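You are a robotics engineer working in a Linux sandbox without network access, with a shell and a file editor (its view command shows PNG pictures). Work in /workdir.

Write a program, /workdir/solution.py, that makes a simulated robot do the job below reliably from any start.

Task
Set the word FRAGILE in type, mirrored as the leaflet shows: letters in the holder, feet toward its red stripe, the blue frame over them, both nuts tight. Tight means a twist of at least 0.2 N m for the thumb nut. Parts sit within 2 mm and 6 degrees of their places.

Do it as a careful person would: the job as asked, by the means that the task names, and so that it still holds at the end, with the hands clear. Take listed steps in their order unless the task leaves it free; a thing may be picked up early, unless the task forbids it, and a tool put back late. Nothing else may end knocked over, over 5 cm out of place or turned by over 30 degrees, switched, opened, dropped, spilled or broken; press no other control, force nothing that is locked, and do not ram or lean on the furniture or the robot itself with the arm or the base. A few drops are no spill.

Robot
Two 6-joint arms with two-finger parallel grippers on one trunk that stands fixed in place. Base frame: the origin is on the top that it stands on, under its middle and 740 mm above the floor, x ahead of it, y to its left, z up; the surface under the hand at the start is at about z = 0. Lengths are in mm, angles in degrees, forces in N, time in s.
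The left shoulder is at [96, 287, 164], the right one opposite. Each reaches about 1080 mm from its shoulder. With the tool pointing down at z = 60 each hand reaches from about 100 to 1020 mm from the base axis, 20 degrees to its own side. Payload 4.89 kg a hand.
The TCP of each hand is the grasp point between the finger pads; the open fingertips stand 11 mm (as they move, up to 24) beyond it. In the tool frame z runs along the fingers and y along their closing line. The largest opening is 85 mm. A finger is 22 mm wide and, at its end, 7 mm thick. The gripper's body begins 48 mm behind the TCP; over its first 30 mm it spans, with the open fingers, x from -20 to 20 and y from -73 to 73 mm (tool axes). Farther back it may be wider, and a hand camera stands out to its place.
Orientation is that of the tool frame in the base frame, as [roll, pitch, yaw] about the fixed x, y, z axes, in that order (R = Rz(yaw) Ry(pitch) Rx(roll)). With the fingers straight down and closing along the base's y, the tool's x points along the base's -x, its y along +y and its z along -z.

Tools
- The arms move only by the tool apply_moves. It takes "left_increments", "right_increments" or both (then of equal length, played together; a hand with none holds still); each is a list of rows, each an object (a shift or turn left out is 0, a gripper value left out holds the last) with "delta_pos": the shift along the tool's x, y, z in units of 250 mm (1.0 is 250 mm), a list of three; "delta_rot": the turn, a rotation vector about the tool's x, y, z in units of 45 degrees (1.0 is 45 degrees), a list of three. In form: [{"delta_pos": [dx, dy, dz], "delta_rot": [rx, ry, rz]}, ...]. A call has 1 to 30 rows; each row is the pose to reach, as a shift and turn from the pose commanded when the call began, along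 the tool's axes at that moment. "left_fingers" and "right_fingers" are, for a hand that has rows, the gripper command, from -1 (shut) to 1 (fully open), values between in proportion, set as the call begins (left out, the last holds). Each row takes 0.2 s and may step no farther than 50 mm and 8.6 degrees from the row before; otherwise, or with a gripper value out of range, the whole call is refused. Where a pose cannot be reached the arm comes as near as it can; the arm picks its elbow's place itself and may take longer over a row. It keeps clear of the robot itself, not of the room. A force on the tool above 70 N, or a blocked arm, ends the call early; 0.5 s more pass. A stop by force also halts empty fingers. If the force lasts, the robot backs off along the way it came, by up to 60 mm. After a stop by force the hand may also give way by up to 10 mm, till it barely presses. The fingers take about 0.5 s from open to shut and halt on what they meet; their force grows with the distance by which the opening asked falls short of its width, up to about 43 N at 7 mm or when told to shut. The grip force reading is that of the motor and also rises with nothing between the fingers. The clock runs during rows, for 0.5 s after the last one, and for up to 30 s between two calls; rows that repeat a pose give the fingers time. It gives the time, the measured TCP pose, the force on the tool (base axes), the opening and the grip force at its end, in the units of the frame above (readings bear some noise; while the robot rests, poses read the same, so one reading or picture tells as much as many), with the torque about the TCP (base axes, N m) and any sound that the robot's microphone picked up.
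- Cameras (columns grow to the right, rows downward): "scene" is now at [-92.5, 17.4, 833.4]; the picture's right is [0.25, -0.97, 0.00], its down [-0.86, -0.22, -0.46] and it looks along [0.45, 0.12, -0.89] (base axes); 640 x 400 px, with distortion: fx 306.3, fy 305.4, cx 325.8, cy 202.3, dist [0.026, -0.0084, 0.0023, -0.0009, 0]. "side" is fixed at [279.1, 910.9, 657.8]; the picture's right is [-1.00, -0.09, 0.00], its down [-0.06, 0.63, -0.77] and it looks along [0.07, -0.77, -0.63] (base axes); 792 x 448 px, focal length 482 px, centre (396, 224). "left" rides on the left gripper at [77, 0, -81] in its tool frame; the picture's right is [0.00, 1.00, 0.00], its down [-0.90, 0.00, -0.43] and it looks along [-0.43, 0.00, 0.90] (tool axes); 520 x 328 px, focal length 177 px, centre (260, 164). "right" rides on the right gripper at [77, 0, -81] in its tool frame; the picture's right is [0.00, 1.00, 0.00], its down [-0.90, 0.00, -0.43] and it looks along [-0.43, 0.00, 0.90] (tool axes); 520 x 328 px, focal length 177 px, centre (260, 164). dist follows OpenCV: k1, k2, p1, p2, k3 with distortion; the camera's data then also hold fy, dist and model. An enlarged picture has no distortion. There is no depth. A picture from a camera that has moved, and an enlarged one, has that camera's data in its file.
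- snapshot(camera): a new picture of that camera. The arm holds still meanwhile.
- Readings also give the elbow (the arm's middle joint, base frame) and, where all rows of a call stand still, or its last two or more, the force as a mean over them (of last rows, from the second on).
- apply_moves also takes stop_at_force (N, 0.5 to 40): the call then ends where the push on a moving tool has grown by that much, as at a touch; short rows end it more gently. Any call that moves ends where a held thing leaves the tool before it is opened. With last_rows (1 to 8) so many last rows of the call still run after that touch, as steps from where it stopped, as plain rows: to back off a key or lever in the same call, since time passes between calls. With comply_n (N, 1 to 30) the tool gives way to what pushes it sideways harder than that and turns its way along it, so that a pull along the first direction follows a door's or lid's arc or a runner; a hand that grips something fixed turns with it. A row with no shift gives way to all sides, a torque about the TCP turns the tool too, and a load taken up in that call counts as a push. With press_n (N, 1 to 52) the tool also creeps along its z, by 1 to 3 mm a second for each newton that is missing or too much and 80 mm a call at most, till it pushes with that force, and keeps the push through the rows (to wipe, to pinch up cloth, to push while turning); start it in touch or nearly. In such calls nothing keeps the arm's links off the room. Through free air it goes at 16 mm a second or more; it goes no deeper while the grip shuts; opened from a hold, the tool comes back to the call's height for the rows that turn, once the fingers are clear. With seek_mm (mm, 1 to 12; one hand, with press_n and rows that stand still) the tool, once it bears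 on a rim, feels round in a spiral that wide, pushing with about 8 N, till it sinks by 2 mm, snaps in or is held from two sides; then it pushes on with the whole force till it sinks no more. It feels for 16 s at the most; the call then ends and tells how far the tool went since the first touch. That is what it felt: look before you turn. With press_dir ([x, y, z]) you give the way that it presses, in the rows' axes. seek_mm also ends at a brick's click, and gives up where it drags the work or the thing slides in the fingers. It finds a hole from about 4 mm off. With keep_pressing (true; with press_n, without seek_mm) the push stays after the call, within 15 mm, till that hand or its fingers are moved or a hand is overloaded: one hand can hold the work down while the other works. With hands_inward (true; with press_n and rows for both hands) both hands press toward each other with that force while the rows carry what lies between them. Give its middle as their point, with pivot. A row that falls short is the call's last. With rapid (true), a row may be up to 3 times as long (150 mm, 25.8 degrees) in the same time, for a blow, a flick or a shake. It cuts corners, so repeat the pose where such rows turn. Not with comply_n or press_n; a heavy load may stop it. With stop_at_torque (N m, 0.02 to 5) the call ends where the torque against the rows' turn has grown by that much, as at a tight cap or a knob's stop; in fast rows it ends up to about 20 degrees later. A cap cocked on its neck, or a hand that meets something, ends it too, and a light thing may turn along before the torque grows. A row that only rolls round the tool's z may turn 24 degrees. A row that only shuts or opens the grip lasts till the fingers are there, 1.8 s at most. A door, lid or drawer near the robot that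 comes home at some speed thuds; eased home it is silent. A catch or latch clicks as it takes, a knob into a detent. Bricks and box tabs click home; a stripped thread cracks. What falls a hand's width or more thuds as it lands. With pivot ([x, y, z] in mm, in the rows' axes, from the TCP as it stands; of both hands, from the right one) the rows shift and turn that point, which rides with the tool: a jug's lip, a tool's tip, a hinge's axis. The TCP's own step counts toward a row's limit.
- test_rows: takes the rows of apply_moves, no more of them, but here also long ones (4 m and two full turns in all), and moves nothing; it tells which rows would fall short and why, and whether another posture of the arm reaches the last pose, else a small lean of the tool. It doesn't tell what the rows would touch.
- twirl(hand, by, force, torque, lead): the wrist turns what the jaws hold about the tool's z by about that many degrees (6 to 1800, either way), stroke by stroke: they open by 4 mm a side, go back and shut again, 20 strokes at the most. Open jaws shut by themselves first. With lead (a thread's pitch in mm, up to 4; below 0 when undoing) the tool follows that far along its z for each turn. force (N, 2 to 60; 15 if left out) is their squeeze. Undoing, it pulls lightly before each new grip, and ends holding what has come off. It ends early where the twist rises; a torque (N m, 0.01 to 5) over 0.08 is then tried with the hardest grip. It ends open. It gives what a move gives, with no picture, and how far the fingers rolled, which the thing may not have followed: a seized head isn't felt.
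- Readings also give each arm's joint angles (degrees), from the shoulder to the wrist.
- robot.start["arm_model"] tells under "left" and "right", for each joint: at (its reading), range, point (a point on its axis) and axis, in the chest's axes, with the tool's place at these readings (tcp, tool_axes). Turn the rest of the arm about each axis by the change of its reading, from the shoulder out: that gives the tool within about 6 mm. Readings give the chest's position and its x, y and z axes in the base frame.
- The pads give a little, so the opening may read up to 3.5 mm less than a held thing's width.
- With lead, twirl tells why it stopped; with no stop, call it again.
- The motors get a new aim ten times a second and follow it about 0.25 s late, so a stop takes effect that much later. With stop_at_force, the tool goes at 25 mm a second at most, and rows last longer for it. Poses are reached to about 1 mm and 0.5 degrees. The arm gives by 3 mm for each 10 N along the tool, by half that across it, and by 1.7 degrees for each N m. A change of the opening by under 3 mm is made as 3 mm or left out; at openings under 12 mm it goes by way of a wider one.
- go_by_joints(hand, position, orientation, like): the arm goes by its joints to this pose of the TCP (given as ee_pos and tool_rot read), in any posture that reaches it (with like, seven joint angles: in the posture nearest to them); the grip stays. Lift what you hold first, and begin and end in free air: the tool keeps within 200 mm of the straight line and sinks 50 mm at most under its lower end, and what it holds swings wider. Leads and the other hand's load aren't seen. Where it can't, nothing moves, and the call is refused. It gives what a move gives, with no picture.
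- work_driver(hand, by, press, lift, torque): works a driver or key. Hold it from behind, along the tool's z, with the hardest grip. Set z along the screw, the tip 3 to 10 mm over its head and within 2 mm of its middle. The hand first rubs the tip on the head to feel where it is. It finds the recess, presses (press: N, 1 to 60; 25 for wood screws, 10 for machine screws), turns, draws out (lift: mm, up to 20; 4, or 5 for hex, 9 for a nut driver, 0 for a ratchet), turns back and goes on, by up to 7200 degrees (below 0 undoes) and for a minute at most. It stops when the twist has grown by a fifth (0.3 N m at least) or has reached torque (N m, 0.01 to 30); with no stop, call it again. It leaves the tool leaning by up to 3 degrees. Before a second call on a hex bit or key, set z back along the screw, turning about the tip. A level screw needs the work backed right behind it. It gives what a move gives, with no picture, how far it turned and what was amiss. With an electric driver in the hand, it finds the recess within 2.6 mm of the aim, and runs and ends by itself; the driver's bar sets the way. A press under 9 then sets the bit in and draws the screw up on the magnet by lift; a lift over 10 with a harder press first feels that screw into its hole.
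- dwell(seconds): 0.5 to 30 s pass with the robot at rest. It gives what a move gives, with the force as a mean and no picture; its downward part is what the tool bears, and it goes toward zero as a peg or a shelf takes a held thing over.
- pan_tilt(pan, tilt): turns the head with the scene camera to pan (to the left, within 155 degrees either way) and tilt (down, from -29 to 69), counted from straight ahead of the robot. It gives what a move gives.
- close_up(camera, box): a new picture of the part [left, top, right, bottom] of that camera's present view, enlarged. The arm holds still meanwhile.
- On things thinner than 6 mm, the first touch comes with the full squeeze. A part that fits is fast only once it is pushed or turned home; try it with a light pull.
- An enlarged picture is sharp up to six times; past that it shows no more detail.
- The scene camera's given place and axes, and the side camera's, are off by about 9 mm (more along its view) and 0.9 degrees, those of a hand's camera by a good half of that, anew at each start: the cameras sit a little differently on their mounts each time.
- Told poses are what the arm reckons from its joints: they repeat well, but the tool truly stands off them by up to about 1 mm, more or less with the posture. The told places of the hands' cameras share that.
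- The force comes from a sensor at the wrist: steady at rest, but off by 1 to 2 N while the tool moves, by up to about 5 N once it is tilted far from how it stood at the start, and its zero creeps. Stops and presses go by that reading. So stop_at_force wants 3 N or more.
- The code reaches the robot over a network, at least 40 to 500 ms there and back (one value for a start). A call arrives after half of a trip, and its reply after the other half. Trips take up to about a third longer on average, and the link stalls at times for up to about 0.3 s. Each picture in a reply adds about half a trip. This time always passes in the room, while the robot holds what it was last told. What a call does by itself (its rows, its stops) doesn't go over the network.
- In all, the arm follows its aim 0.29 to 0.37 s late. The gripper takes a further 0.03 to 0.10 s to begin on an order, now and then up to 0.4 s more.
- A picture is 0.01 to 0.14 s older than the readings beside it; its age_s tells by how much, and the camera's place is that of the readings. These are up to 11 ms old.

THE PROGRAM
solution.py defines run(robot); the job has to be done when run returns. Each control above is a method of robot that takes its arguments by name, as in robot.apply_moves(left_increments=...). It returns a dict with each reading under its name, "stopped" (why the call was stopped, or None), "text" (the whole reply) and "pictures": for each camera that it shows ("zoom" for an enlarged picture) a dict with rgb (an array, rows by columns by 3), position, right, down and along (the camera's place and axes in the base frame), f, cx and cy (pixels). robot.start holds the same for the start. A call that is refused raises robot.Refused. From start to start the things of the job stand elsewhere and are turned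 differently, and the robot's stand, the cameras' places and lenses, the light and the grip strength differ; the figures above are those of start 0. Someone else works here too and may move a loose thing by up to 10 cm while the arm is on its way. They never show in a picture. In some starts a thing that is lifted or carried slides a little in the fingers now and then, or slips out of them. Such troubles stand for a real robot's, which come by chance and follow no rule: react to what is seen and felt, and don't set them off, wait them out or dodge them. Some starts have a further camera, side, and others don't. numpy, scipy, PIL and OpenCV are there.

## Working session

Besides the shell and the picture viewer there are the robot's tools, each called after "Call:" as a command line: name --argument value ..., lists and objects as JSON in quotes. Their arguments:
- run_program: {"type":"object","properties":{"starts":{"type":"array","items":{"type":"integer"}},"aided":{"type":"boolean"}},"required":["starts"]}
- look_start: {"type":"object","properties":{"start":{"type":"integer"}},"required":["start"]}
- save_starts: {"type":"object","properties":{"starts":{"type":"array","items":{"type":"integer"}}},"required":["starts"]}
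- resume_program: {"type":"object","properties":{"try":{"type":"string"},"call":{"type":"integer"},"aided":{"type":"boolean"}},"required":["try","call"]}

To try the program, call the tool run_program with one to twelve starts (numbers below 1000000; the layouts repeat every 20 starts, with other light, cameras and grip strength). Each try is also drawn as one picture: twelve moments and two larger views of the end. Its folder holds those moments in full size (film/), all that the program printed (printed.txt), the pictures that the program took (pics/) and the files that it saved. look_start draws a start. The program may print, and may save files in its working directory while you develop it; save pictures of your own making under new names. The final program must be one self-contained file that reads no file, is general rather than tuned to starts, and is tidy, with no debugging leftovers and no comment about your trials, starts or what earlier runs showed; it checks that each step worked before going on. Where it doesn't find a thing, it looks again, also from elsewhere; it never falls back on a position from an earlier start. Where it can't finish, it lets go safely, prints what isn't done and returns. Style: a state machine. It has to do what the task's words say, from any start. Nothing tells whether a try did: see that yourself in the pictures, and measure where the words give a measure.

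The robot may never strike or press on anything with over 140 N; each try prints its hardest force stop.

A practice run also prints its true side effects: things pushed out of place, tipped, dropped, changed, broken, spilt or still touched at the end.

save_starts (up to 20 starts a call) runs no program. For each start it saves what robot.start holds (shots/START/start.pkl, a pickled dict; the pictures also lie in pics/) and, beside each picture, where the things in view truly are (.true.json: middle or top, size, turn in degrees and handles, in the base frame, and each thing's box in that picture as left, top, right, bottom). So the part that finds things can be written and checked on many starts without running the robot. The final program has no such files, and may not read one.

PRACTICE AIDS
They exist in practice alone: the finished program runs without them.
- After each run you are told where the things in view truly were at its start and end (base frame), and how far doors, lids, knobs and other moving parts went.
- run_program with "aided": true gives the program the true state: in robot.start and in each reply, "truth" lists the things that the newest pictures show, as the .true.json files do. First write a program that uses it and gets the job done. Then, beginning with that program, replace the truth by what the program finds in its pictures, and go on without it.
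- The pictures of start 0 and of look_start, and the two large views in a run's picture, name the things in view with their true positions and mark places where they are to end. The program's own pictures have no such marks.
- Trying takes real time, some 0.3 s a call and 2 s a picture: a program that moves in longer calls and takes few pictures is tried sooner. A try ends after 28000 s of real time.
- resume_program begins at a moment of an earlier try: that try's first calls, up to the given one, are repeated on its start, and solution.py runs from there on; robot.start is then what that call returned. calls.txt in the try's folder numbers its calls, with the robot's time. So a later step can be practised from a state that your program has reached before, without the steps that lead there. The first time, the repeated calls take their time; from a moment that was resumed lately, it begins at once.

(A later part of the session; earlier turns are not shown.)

View /tmp/v/m0.png

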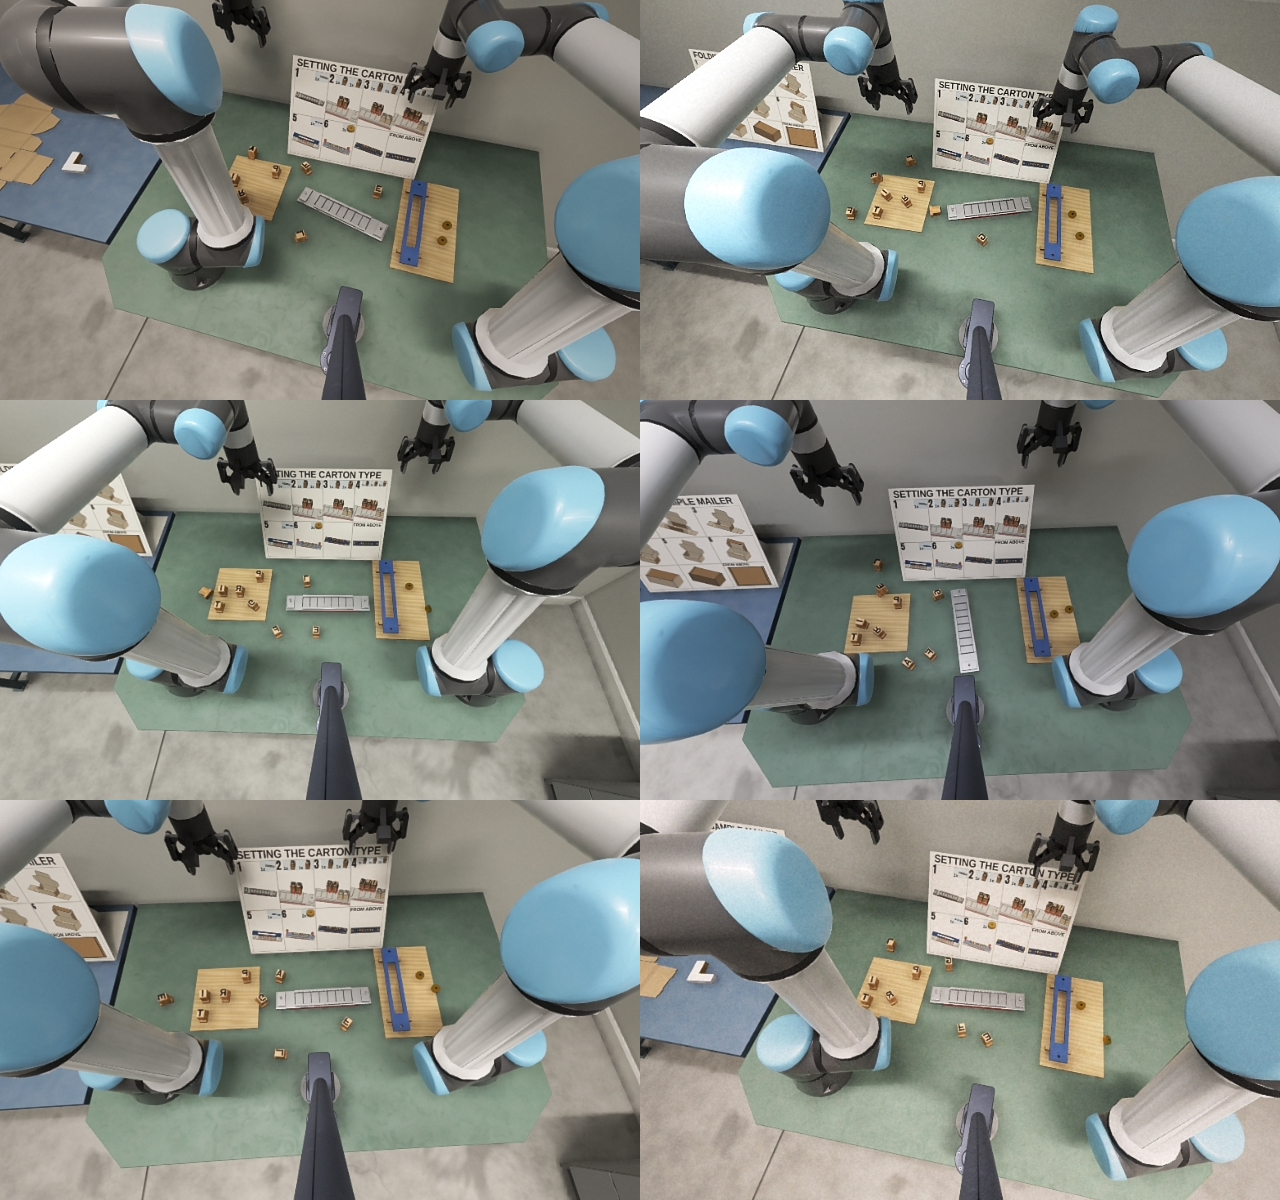

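View /tmp/v/m6.png

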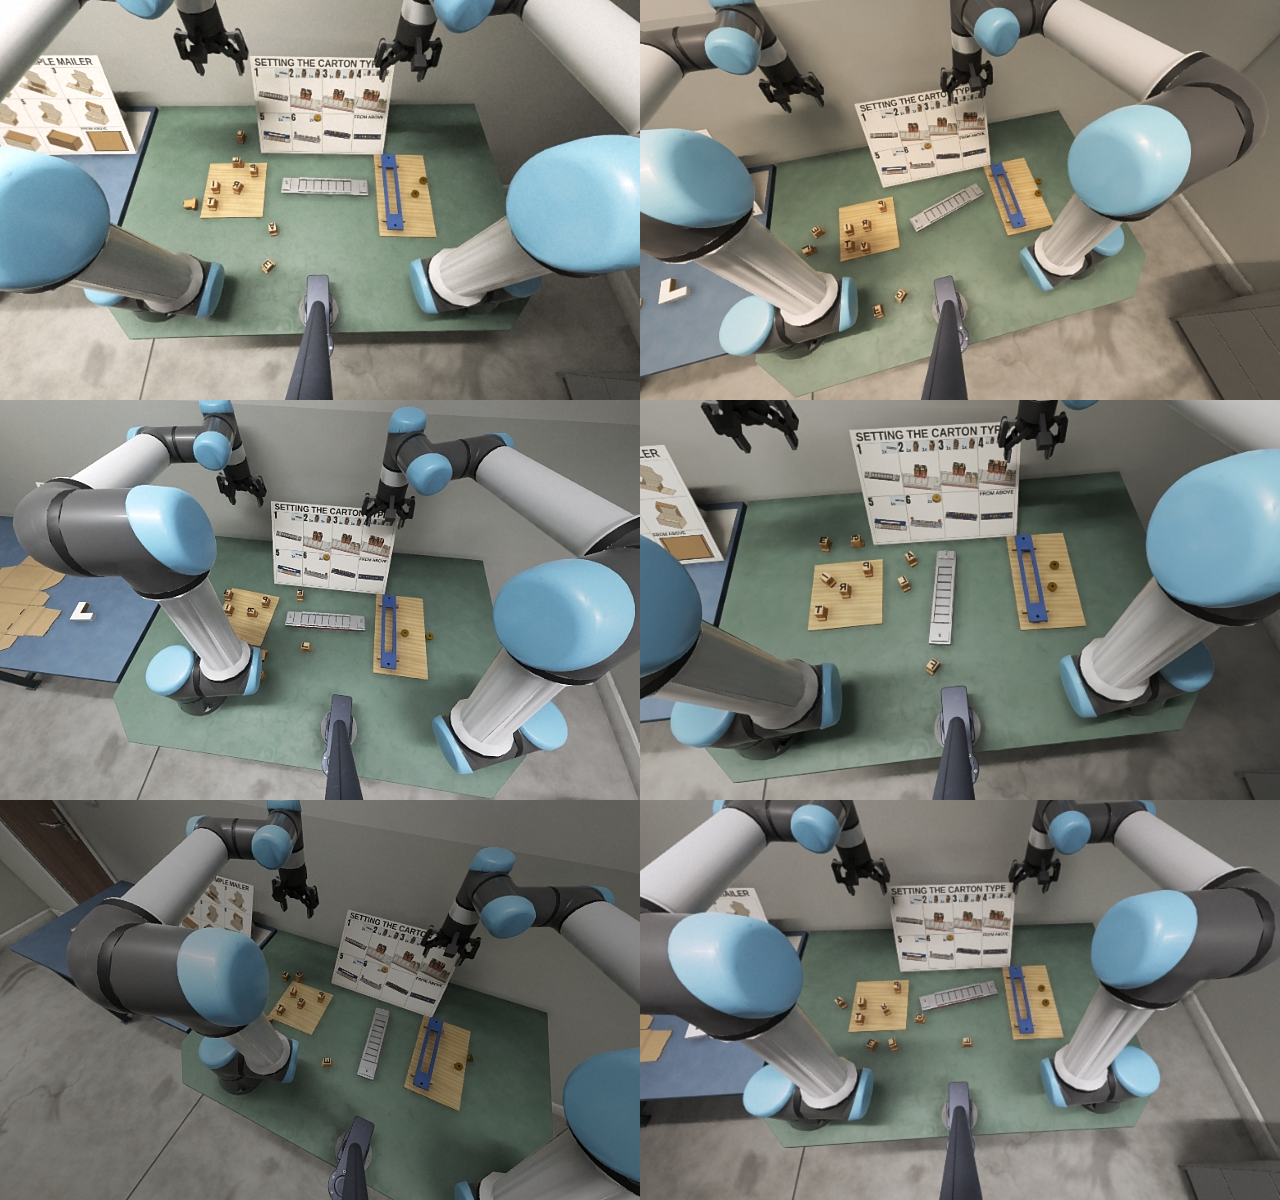

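```bash
cd /workdir; mkdir -p dev; cat > dev/base.py <<'E'
import numpy as np, cv2, pickle
from scipy.spatial.transform import Rotation as Rot

def rpy(a): return Rot.from_euler('xyz', a, degrees=True).as_matrix()
def down(yaw):
    return Rot.from_euler('z', yaw, degrees=True).as_matrix() @ np.diag([-1.,1.,-1.])
def project(c, P):
    d=np.atleast_2d(P)-c['position']
    x=d@c['right']/(d@c['along']); y=d@c['down']/(d@c['along'])
    if 'dist' in c and c['dist'] is not None:
        k1,k2,p1,p2,k3=c['dist']; r=x*x+y*y; g=1+k1*r+k2*r*r+k3*r**3
        x,y=x*g+2*p1*x*y+p2*(r+2*x*x), y*g+p1*(r+2*y*y)+2*p2*x*y
    return np.stack([c['f']*x+c['cx'], c.get('fy',c['f'])*y+c['cy']],-1)
class Bot:
    def __init__(s, robot):
        s.r=robot; s.last=robot.start
    def pose(s,h): return np.array(s.last[h+'_ee_pos']), rpy(s.last[h+'_tool_rot'])
    def move(s,h,p,R=None,fingers=None,step=45,**kw):
        p0,R0=s.pose(h); R=R0 if R is None else R
        d=R0.T@(np.array(p,float)-p0); w=Rot.from_matrix(R0.T@R).as_rotvec(degrees=True)
        n=int(max(1,np.ceil(np.linalg.norm(d)/step),np.ceil(np.linalg.norm(w)/8)))
        if n>30:
            s.move(h,(p0+p)/2,R0@Rot.from_rotvec(w/2,degrees=True).as_matrix(),fingers,step); return s.move(h,p,R,fingers,step,**kw)
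        rows=[dict(delta_pos=list(d*(i+1)/n/250),delta_rot=list(w*(i+1)/n/45)) for i in range(n)]
        a={h+'_increments':rows}
        if fingers is not None: a[h+'_fingers']=fingers
        s.last=s.r.apply_moves(**a,**kw)
        return s.last
    def zoom(s,cam,box):
        return s.r.close_up(camera=cam,box=[int(b) for b in box])['pictures']['zoom']
    def snap(s,cam):
        return s.r.snapshot(camera=cam)['pictures'][cam]
E
cat dev/base.py > solution.py; cat >> solution.py <<'E'
def run(robot):
    b=Bot(robot)
    print(robot.start['truth'][:2])
    r=b.move('right',[450,-350,330],down(0)); print(r['text'], list(r['pictures']), list(r))
    r=b.move('left',[450,450,330],down(0))
    for box in ([285,50,365,130],[355,55,440,135],[285,110,365,175],[350,115,430,185],[280,50,445,185],[290,180,395,245],[390,170,470,285]):
        z=b.zoom('scene',box); print(z['rgb'].shape, z['f'], z['cx'], z['cy'])
    r=robot.test_rows(left_increments=[dict(delta_pos=[0,0,.1])]); print(r)
    # leaflet from near
    R=down(0)@Rot.from_euler('y',-0,degrees=True).as_matrix()
    b.move('right',[350,-230,150],down(0)); b.snap('right')
    b.move('right',[320,-200,110],down(0)); b.snap('right')
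    for box in ([130,0,260,82],[195,40,325,122],[130,0,390,164]):
        z=b.zoom('right',box); print(z['rgb'].shape, z['f'], z['cx'], z['cy'])
    b.move('right',[320,-200,200],down(0))
    b.move('right',[320,74,120],down(0)); b.snap('right')
    b.zoom('right',[130,0,390,164])
    b.zoom('right',[0,0,260,164])
    b.zoom('right',[260,0,520,164])
    b.move('right',[320,-200,250],down(0))
    b.move('left',[340,400,130],down(0)); b.snap('left')
    b.zoom('left',[130,0,390,164])
E
```

```text
(no output)
```

Call:
run_program --starts '[0]' --aided true

```text
start 0: the program ran to its end; ended at 16 s after 27 calls; force stops 0; side effects: none; picture: runs/002_start0/film.png
truly, at the start (base frame, mm): type holder middle [304.0, 74.0, 20.0], turned 76.0 degrees; letter g type middle [347.0, 538.0, 18.0], turned -1.0 degrees; letter e type middle [400.0, -16.0, 18.0], turned 86.0 degrees; letter i type middle [328.0, 423.0, 24.0], turned -85.0 degrees; letter r type middle [279.0, 375.0, 24.0], turned 126.0 degrees; letter f type middle [428.0, 220.0, 18.0], turned 146.0 degrees; letter l type middle [199.0, 170.0, 18.0], turned 34.0 degrees; letter a type middle [441.0, 406.0, 21.0], turned -91.0 degrees; clamp frame middle [328.0, -135.0, 22.0], turned 0.0 degrees; thumb nut middle [288.0, -220.0, 13.0], turned 90.0 degrees; thumb nut middle [339.0, -230.0, 13.0], turned 9.0 degrees; type leaflet middle [573.0, 90.0, 133.0], turned -90.0 degrees; clamp board middle [328.0, -175.0, 9.0], turned -90.0 degrees; letter p type middle [388.0, 307.0, 24.0], turned -88.0 degrees; type board middle [328.0, 365.0, 3.0], turned -90.0 degrees; letter t type middle [268.0, 423.0, 24.0], turned -93.0 degrees
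truly, at the end (base frame, mm): type holder middle [304.0, 74.0, 20.0], turned 76.0 degrees; letter g type middle [347.0, 538.0, 18.0], turned -1.0 degrees; letter e type middle [400.0, -16.0, 18.0], turned 86.0 degrees; letter i type middle [328.0, 423.0, 24.0], turned -85.0 degrees; letter r type middle [279.0, 375.0, 24.0], turned 126.0 degrees; letter f type middle [428.0, 220.0, 18.0], turned 146.0 degrees; letter l type middle [199.0, 170.0, 18.0], turned 34.0 degrees; letter a type middle [441.0, 406.0, 21.0], turned -91.0 degrees; clamp frame middle [328.0, -135.0, 22.0], turned 0.0 degrees; thumb nut middle [288.0, -220.0, 13.0], turned 90.0 degrees; thumb nut middle [339.0, -230.0, 13.0], turned 9.0 degrees; letter t type middle [268.0, 423.0, 24.0], turned -93.0 degrees; type board middle [328.0, 365.0, 3.0], turned -90.0 degrees; letter p type middle [388.0, 307.0, 24.0], turned -88.0 degrees; clamp board middle [328.0, -175.0, 9.0], turned -90.0 degrees; type leaflet middle [573.0, 90.0, 133.0], turned -90.0 degrees
]
(397, 640, 3) 1521.8 323.6 756.9
(397, 640, 3) 1520.3 -35.3 731.4
(397, 640, 3) 1865.5 324.6 563.5
(397, 640, 3) 1730.9 -42.3 494.6
(397, 640, 3) 900.0 212.4 447.7
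(397, 640, 3) 1865.5 218.3 136.3
(397, 640, 3) 1056.7 -38.3 111.9
{'stopped': None, 'text': 'every row is in reach', 'every row is in reach': '', 'truth': [{'name': 'type holder', 'centre': [304.0, 74.0, 20.0], 'size': [280.0, 56.0, 40.0], 'yaw': 76.0, 'tilt': 0, 'foot_top_z': [0.0, 40.0]}, {'name': 'letter g type', 'centre': [347.0, 538.0, 18.0], 'size': [21.0, 36.0, 36.0], 'yaw': -1.0, 'tilt': 0, 'foot_top_z': [0.0, 36.0]}, {'name': 'letter e type', 'centre': [400.0, -16.0, 18.0], 'size': [21.0, 36.0, 36.0], 'yaw': 86.0, 'tilt': 0, 'foot_top_z': [0.0, 36.0]}, {'name': 'letter i type', 'centre': [328.0, 423.0, 24.0], 'size': [21.0, 36.0, 36.0], 'yaw': -85.0, 'tilt': 0, 'foot_top_z': [6.0, 42.0]}, {'name': 'letter r type', 'centre': [279.0, 375.0, 24.0], 'size': [21.0, 36.0, 36.0], 'yaw': 126.0, 'tilt': 0, 'foot_top_z': [6.0, 42.0]}, {'name': 'letter f type', 'centre': [428.0, 220.0, 18.0], 'size': [21.0, 36.0, 36.0], 'yaw': 146.0, 'tilt': 0, 'foot_top_z': [0.0, 36.0]}, {'name': 'letter l type', 'centre': [199.0, 170.0, 18.0], 'size': [21.0, 36.0, 36.0], 'yaw': 34.0, 'tilt': 0, 'foot_top_z': [0.0, 36.0]}, {'name': 'letter a type', 'centre': [441.0, 406.0, 21.0], 'size': [21.0, 36.0, 36.0], 'yaw': -91.0, 'tilt': 13, 'foot_top_z': [0.0, 43.0]}, {'name': 'clamp frame', 'centre': [328.0, -135.0, 22.0], 'size': [272.0, 48.0, 8.0], 'yaw': 0.0, 'tilt': 0, 'foot_top_z': [18.0, 26.0]}, {'name': 'thumb nut', 'centre': [288.0, -220.0, 13.0], 'size': [26.0, 26.0, 13.0], 'yaw': 90.0, 'tilt': 0, 'foot_top_z': [6.0, 19.0]}, {'name': 'thumb nut', 'centre': [339.0, -230.0, 13.0], 'size': [26.0, 26.0, 13.0], 'yaw': 9.0, 'tilt': 0, 'foot_top_z': [6.0, 19.0]}, {'name': 'letter p type', 'centre': [388.0, 307.0, 24.0], 'size': [21.0, 36.0, 36.0], 'yaw': -88.0, 'tilt': 0, 'foot_top_z': [6.0, 42.0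]}, {'name': 'type board', 'centre': [328.0, 365.0, 3.0], 'size': [190.0, 200.0, 6.0], 'yaw': -90.0, 'tilt': 0, 'foot_top_z': [0.0, 6.0]}, {'name': 'letter t type', 'centre': [268.0, 423.0, 24.0], 'size': [21.0, 36.0, 36.0], 'yaw': -93.0, 'tilt': 0, 'foot_top_z': [6.0, 42.0]}, {'name': 'clamp board', 'centre': [328.0, -175.0, 9.0], 'size': [170.0, 300.0, 18.0], 'yaw': -90.0, 'tilt': 0, 'foot_top_z': [0.0, 18.0]}], 'pictures': {}}
(328, 520, 3) 707.7 520.0 656.0
(328, 520, 3) 707.7 260.0 496.0
(328, 520, 3) 353.8 260.0 328.0
```

```bash
cd /workdir/runs/002_start0; ls . pics; cat calls.txt; head -c 2500 printed.txt
```

```text
.:
calls.txt
film
film.png
pics
printed.txt
solution.py

pics:
000_left.json
000_left.png
000_right.json
000_right.png
000_scene.json
000_scene.png
000_side.json
000_side.png
003_zoom.json
003_zoom.png
004_zoom.json
004_zoom.png
005_zoom.json
005_zoom.png
006_zoom.json
006_zoom.png
007_zoom.json
007_zoom.png
008_zoom.json
008_zoom.png
009_zoom.json
009_zoom.png
013_right.json
013_right.png
015_right.json
015_right.png
016_zoom.json
016_zoom.png
017_zoom.json
017_zoom.png
018_zoom.json
018_zoom.png
021_right.json
021_right.png
022_zoom.json
022_zoom.png
023_zoom.json
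023_zoom.png
025_zoom.json
025_zoom.png
028_left.json
028_left.png
029_zoom.json
029_zoom.png
1 2.1 s apply_moves
2 3.9 s apply_moves
3 3.9 s close_up
4 4.0 s close_up
5 4.1 s close_up
6 4.2 s close_up
7 4.2 s close_up
8 4.3 s close_up
9 4.4 s close_up
10 4.5 s test_rows
11 6.4 s apply_moves
12 6.4 s snapshot
13 7.6 s apply_moves
14 7.7 s snapshot
15 7.8 s close_up
16 7.9 s close_up
17 7.9 s close_up
18 9.1 s apply_moves
19 11.2 s apply_moves
20 11.3 s snapshot
21 11.3 s close_up
22 11.4 s close_up
23 11.5 s close_up
24 13.8 s apply_moves
25 15.8 s apply_moves
26 15.8 s snapshot
27 15.9 s close_up
[{'name': 'type holder', 'centre': [304.0, 74.0, 20.0], 'size': [280.0, 56.0, 40.0], 'yaw': 76.0, 'tilt': 0, 'foot_top_z': [0.0, 40.0]}, {'name': 'letter g type', 'centre': [347.0, 538.0, 18.0], 'size': [21.0, 36.0, 36.0], 'yaw': -1.0, 'tilt': 0, 'foot_top_z': [0.0, 36.0]}]
time_s: 2.1
left_ee_pos: [632.2, 437.0, 283.4]
left_tool_rot: [-179.9, 0.0, -180.0]
left_wrist_force: [0.3, -0.4, -0.1]
left_moment: [0.06, 0.05, -0.01]
left_width: 85.1
left_gripper_force: 0.0
left_joint angles: [-15.3, 9.3, 0.0, 89.2, 98.5, 89.9, -15.3]
left_elbow: [127.9, 431.0, 582.9]
right_ee_pos: [449.8, -349.5, 328.9]
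right_tool_rot: [179.8, 0.2, -179.9]
right_wrist_force: [-0.3, 0.2, 0.3]
right_moment: [-0.04, -0.02, 0.0]
right_width: 85.1
right_gripper_force: 0.0
right_joint angles: [-9.6, -16.4, 0.0, 106.6, 90.3, 89.8, -9.7]
right_elbow: [-57.9, -392.9, 572.2]
right joints allow a turn about the tool's z of: [180.0, -160.0]
chest position: [0.2, -0.1, 164.0]
chest axes: [[1.0, -0.0001, 0.0], [0.0001, 1.0, 0.0], [0.0, 0.0, 1.0]]
head pan, tilt: [14.5, 62.5] [] ['stopped', 'text', 'time_s', 'left_ee_pos', 'left_tool_rot', 'left_wrist_force', 'left_moment', 'left_width', 'left_gripper_force', 'left_joint angles', 'left_elbow', 'right_ee_pos', 'right_tool_rot', 'right_wrist_force', 'right_moment', 'right_width', 'right_gripper_force', 'right_joint angles', 'right_elbow', "right joints allow a turn about the tool's z of", 'chest position', 'chest axes', 'head pan, tilt', 'truth', 'pictures']
(397, 640, 3) 1521.8 323.6 756.9
(397, 640, 3) 1520.3 -35.3 731.4
(397, 640, 3) 1865.5 324.6 563.5
(397, 640, 3) 1730.9 -42.3 494.6
(397, 640, 3) 900.0 212.4 447.7
(397, 640, 3) 1865.5 218.3 136.3
(397, 640, 3) 1056.7 -38.3 111.9
{'stopped': None, 'text': 'every row is in reach', 'every row is in reach': '', 'truth': [{'name': 'type holder', 'centre': [304.0, 74.0, 20.0], 'size': [280.0, 56.0, 40.0], 'yaw': 76.0, 'tilt': 0, 'foot_top_z': [0.0, 40.0]}, {'name': 'letter g type', 'centre': [347.0, 538.0, 18.0], 'size': [21.0, 36.0, 36.0], 'yaw': -1.0, 'tilt': 0, 'foot_top_z': [0.0, 36.0]}, {'name': 'letter e type', 'centre': [400.0, -16.0, 18.0], 'size': [21.0, 36.0, 36.0], 'yaw': 86.0, 'tilt': 0, 'foot_top_z': [0.0, 36.0]}, {'name': 'letter i type', 'centre': [328.0, 423.0, 24.0], 'size': [21.0, 36.0, 36.0], 'yaw': -85.0, 'tilt': 0, 'foot_top_z': [6.0, 42.0]}, {'name': 'letter r type', 'centre': [279.0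, 375.0, 24.0], 'size': [21.0, 36.0, 36.0], 'yaw': 126.0, 'tilt': 0, 'foot_top_z': [6.0, 42.0]},
```

```bash
cd /workdir; cat > dev/mont.py <<'E'
import sys,cv2,numpy as np
def mont(ims,cols,out,scale=1):
    ims=[cv2.imread(i) if isinstance(i,str) else i for i in ims]
    h=max(i.shape[0] for i in ims); w=max(i.shape[1] for i in ims)
    rows=(len(ims)+cols-1)//cols
    M=np.zeros((rows*h,cols*w,3),np.uint8)
    for k,i in enumerate(ims):
        if i.ndim==2: i=cv2.cvtColor(i,cv2.COLOR_GRAY2BGR)
        M[k//cols*h:k//cols*h+i.shape[0],k%cols*w:k%cols*w+i.shape[1]]=i
    if scale!=1: M=cv2.resize(M,None,fx=scale,fy=scale,interpolation=cv2.INTER_CUBIC if scale>1 else cv2.INTER_AREA)
    cv2.imwrite(out,M)
if __name__=='__main__':
    mont(sys.argv[3:],int(sys.argv[1]),'/tmp/v/a.png',float(sys.argv[2]))
E
cd runs/002_start0/pics; python3 ../../../dev/mont.py 2 1 00[3-6]_zoom.png 008_zoom.png 009_zoom.png; cp /tmp/v/a.png /tmp/v/b.png;  python3 ../../../dev/mont.py 3 1 015_right.png 01[6-8]_zoom.png 021_right.png 02[2-5]_zoom.png 028_left.png 029_zoom.png
```

```text
(no output)
```

View /tmp/v/b.png

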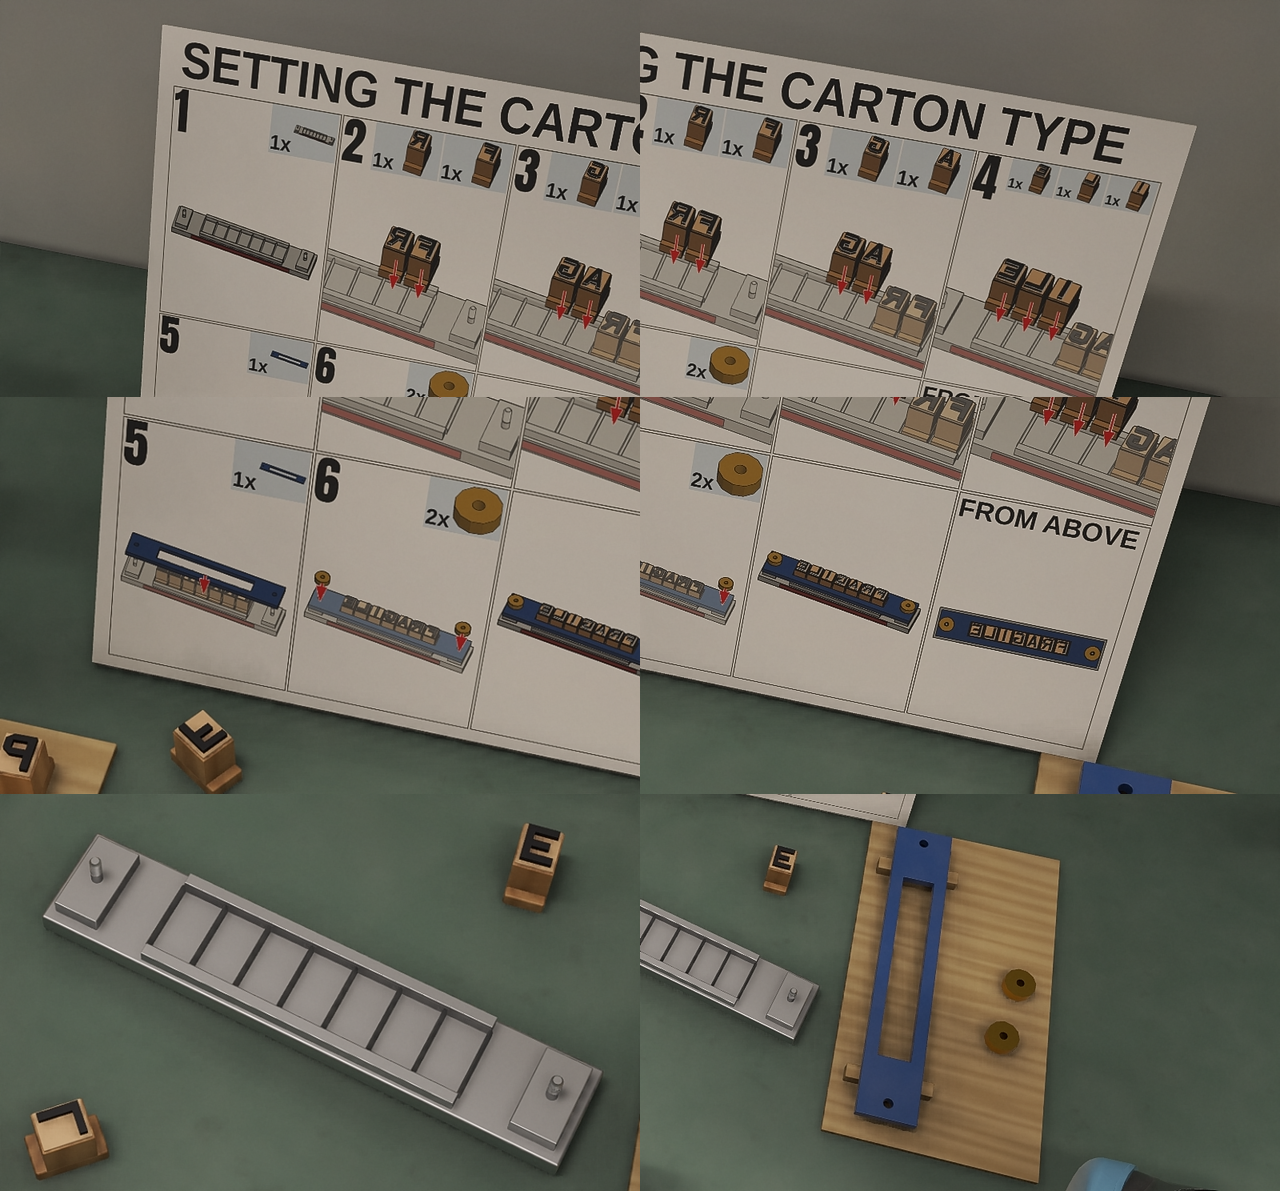

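View /tmp/v/a.png

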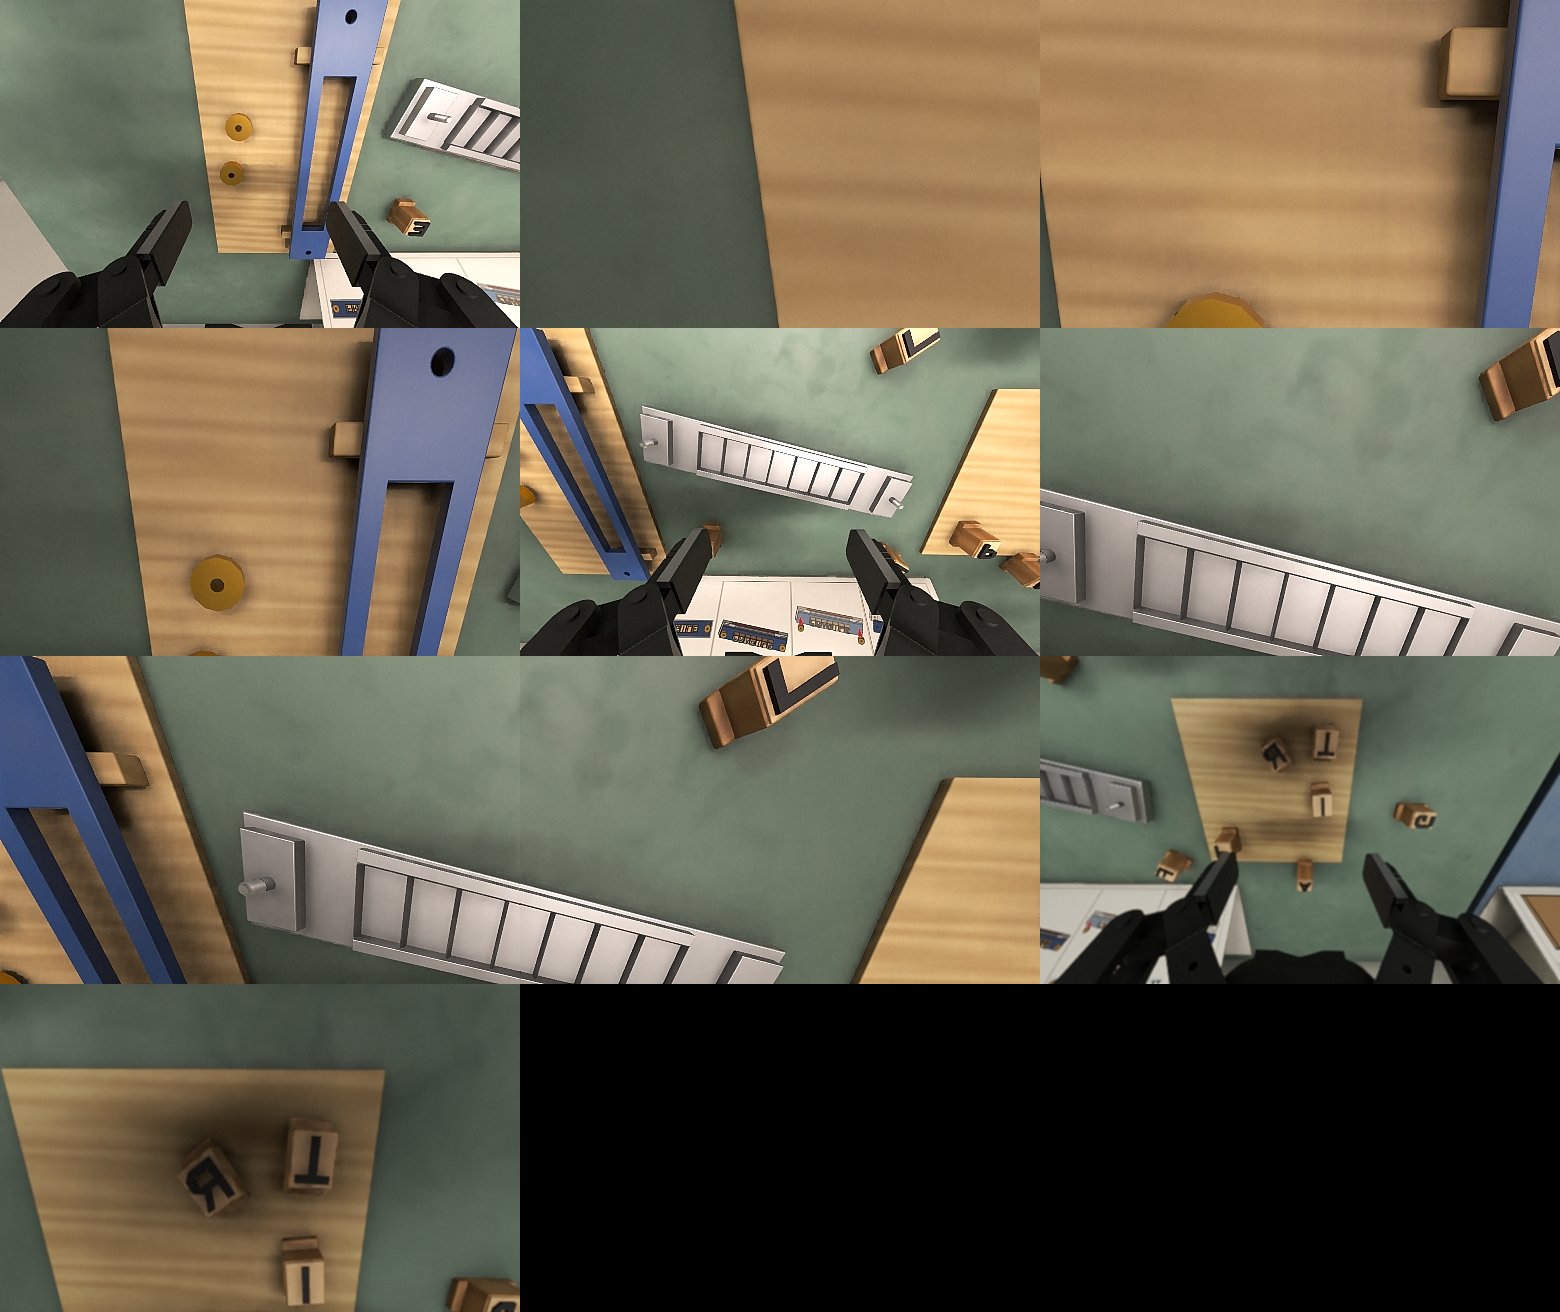

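```bash
cd /workdir; cat >> dev/base.py <<'E'
CAMP=np.array([77.,0,-81])
def view(b,h,target,yaw,dist,ang,boxw,tag,store,tilt=0):
    """camera sees target at angle ang from the tool axis (toward the TCP)"""
    R=down(yaw)@Rot.from_euler('y',tilt,degrees=True).as_matrix()
    a=np.radians(ang); ray=np.array([-np.sin(a),0,np.cos(a)])
    p=np.array(target,float)-R@(CAMP+ray*dist)
    r=b.move(h,p,R)
    r=b.last=b.r.dwell(seconds=0.5)
    u=260; v=164+177*np.tan(a-np.radians(25.6))
    w=boxw; hh=w*328/520
    v=min(max(v,hh/2),328-hh/2)
    z=b.zoom(h,[u-w/2,v-hh/2,u+w/2,v+hh/2])
    store.append(dict(tag=tag,pic=z,pos=r[h+'_ee_pos'],rot=r[h+'_tool_rot'],joints=r[h+'_joint angles'],hand=h))
    print(tag,np.round(p,1),r[h+'_ee_pos'],r[h+'_tool_rot'],r['stopped'])
E
cat dev/base.py > solution.py; cat >> solution.py <<'E'
def run(robot):
    b=Bot(robot); S=[]
    T={t['name']:t for t in robot.start['truth']}
    b.move('left',[450,600,330],down(0))
    b.move('right',[300,-50,300],down(0))
    H=np.array(T['type holder']['centre']); a=np.radians(T['type holder']['yaw']); u=np.array([np.cos(a),np.sin(a),0])
    for yaw in (-14,76,166,-104):
        b.move('right',[300,50,250],down(yaw-0.5*(yaw-(b.last['right_tool_rot'][2]+360)%360+180)))if False else None
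        if yaw==-104: b.move('right',[300,50,200],down(30))
        view(b,'right',H,yaw,260,15,260,'holder',S)
        for s in (-1,0,1):
            view(b,'right',H+s*u*90,yaw,170,15,174,'holder%d'%s,S)
    b.move('right',[300,50,200],down(-14))
    for yaw in (-14,76,166):
        view(b,'right',[199,170,18],yaw,160,20,88,'L',S)
    b.move('right',[300,0,200],down(76))
    for yaw in (0,-90):
        view(b,'right',[328,-135,26],yaw,260,15,260,'frame',S)
        for s in (-1,1):
            view(b,'right',[328+s*100,-135,26],yaw,160,15,174,'frame%d'%s,S)
        view(b,'right',[288,-220,13],yaw,150,20,88,'nut',S)
    b.move('right',[300,-50,250],down(0))
    view(b,'right',[400,-16,18],0,200,35,88,'Eside',S,tilt=-30)
    view(b,'right',[288,-220,13],0,200,35,88,'nutside',S,tilt=-30)
    view(b,'right',H-u*120,0,200,35,120,'studside',S,tilt=-30)
    view(b,'right',H,166-90,300,35,120,'tmp',S,tilt=0)
    b.move('right',[300,-50,250],down(76))
    b.move('right',[300,-50,250],down(166))
    view(b,'right',H,166,230,45,260,'stripe',S,tilt=0)
    pickle.dump(S,open('views.pkl','wb'))
E
```

```text
(no output)
```

Call:
run_program --starts '[0]' --aided true

```text
start 0: the program ran to its end; ended at 114 s after 104 calls; force stops 0; side effects: none; picture: runs/003_start0/film.png
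truly, at the start (base frame, mm): type holder middle [304.0, 74.0, 20.0], turned 76.0 degrees; letter g type middle [347.0, 538.0, 18.0], turned -1.0 degrees; letter e type middle [400.0, -16.0, 18.0], turned 86.0 degrees; letter i type middle [328.0, 423.0, 24.0], turned -85.0 degrees; letter r type middle [279.0, 375.0, 24.0], turned 126.0 degrees; letter f type middle [428.0, 220.0, 18.0], turned 146.0 degrees; letter l type middle [199.0, 170.0, 18.0], turned 34.0 degrees; letter a type middle [441.0, 406.0, 21.0], turned -91.0 degrees; clamp frame middle [328.0, -135.0, 22.0], turned 0.0 degrees; thumb nut middle [288.0, -220.0, 13.0], turned 90.0 degrees; thumb nut middle [339.0, -230.0, 13.0], turned 9.0 degrees; type leaflet middle [573.0, 90.0, 133.0], turned -90.0 degrees; clamp board middle [328.0, -175.0, 9.0], turned -90.0 degrees; letter p type middle [388.0, 307.0, 24.0], turned -88.0 degrees; type board middle [328.0, 365.0, 3.0], turned -90.0 degrees; letter t type middle [268.0, 423.0, 24.0], turned -93.0 degrees
truly, at the end (base frame, mm): type holder middle [304.0, 74.0, 20.0], turned 76.0 degrees; letter g type middle [347.0, 538.0, 18.0], turned -1.0 degrees; letter e type middle [400.0, -16.0, 18.0], turned 86.0 degrees; letter i type middle [328.0, 423.0, 24.0], turned -85.0 degrees; letter r type middle [279.0, 375.0, 24.0], turned 126.0 degrees; letter f type middle [428.0, 220.0, 18.0], turned 146.0 degrees; letter l type middle [199.0, 170.0, 18.0], turned 34.0 degrees; letter a type middle [441.0, 406.0, 21.0], turned -91.0 degrees; clamp frame middle [328.0, -135.0, 22.0], turned 0.0 degrees; thumb nut middle [288.0, -220.0, 13.0], turned 90.0 degrees; thumb nut middle [339.0, -230.0, 13.0], turned 9.0 degrees; type leaflet middle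 [573.0, 90.0, 133.0], turned -90.0 degrees; clamp board middle [328.0, -175.0, 9.0], turned -90.0 degrees; letter p type middle [388.0, 307.0, 24.0], turned -88.0 degrees; type board middle [328.0, 365.0, 3.0], turned -90.0 degrees; letter t type middle [268.0, 423.0, 24.0], turned -93.0 degrees
holder [313.4  71.7 190.1] [313.4, 71.0, 190.2] [180.0, -0.2, 165.9] None
holder-1 [314.2 -21.3 103.2] [314.4, -21.0, 103.9] [180.0, -0.2, 165.8] None
holder0 [336.   66.  103.2] [335.9, 66.0, 102.4] [180.0, -0.2, 166.3] None
holder1 [357.8 153.3 103.2] [358.1, 153.2, 103.3] [-179.8, 0.3, 165.9] None
holder [306.3  83.4 190.1] [306.2, 83.9, 190.0] [-179.8, 0.1, -104.1] None
holder-1 [290.2  18.7 103.2] [289.6, 18.7, 103.5] [-179.9, 0.1, -104.1] None
holder0 [312.  106.  103.2] [311.7, 105.9, 102.6] [179.6, -0.1, -103.6] None
holder1 [333.8 193.3 103.2] [334.0, 192.6, 103.0] [-179.9, 0.1, -104.1] None
holder [294.6  76.3 190.1] [294.5, 77.3, 190.2] [-179.8, -0.1, -14.4] None
holder-1 [250.2  -5.3 103.2] [250.4, -6.4, 104.5] [179.5, 0.3, -13.9] None
holder0 [272.   82.  103.2] [271.3, 82.1, 103.6] [-179.8, -0.5, -13.9] None
holder1 [293.8 169.3 103.2] [293.6, 169.5, 103.2] [-179.9, 0.2, -13.9] None
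holder [301.7  64.6 190.1] [301.3, 65.0, 190.0] [-179.8, 0.3, 76.2] None
holder-1 [274.2 -45.3 103.2] [274.6, -45.5, 103.0] [179.9, 0.0, 76.2] None
holder0 [296.   42.  103.2] [295.8, 42.0, 102.8] [-179.9, -0.1, 75.7] None
holder1 [317.8 129.3 103.2] [318.3, 129.4, 103.7] [-179.9, -0.1, 76.2] None
L [220.6 164.6  87.4] [220.2, 164.0, 86.7] [-179.7, -0.3, 166.0] None
L [204.4 191.6  87.4] [212.8, 177.2, 86.9] [-179.6, -0.2, -152.2] None
L [177.4 175.4  87.4] [212.8, 177.2, 86.9] [-179.6, -0.2, -151.7] None
frame [ 337.7 -135.   196.1] [337.9, -135.0, 196.3] [-179.8, 0.1, -179.8] None
frame-1 [ 263.6 -135.    99.5] [263.1, -134.4, 99.6] [179.9, -0.2, -179.8] None
frame1 [ 463.6 -135.    99.5] [464.3, -136.2, 99.7] [179.9, -0.2, 179.7] None
nut [ 313.7 -220.    73. ] [313.3, -220.2, 72.2] [180.0, 0.3, -179.9] None
frame [ 328.  -144.7  196.1] [328.4, -144.4, 196.1] [-179.9, -0.1, 90.2] None
frame-1 [ 228.  -170.6   99.5] [228.0, -170.3, 99.5] [-180.0, 0.4, 89.6] None
frame1 [ 428.  -170.6   99.5] [428.3, -170.3, 100.1] [179.8, -0.2, 90.1] None
nut [ 288.  -245.7   73. ] [288.2, -245.3, 73.4] [-179.7, 0.2, 90.2] None
Eside [325.9 -16.   70.9] [325.8, -16.8, 70.1] [-179.9, 30.0, -179.8] None
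nutside [ 213.9 -220.    65.9] [241.2, -168.5, 67.3] [-180.0, 30.0, 179.7] None
studside [200.9 -42.4  72.9] [200.2, -42.6, 72.8] [-180.0, 30.1, -179.8] None
tmp [281.  -18.2 184.7] [281.9, -18.3, 184.0] [179.8, 0.1, -104.2] None
stripe [387.1  53.3 101.6] [387.3, 53.4, 101.0] [-180.0, 0.2, -14.1] None
```

Call:
save_starts --starts '[20,21,22,40,41,1007]'

```text
shots/20: start.pkl, pics/000_scene.true.json, pics/000_right.true.json, pics/000_left.true.json, pics/000_side.true.json
shots/21: start.pkl, pics/000_scene.true.json, pics/000_right.true.json, pics/000_left.true.json, pics/000_side.true.json
shots/22: start.pkl, pics/000_scene.true.json, pics/000_right.true.json, pics/000_left.true.json, pics/000_side.true.json
shots/40: start.pkl, pics/000_scene.true.json, pics/000_right.true.json, pics/000_left.true.json, pics/000_side.true.json
shots/41: start.pkl, pics/000_scene.true.json, pics/000_right.true.json, pics/000_left.true.json, pics/000_side.true.json
shots/1007: start.pkl, pics/000_scene.true.json, pics/000_right.true.json, pics/000_left.true.json, pics/000_side.true.json
```

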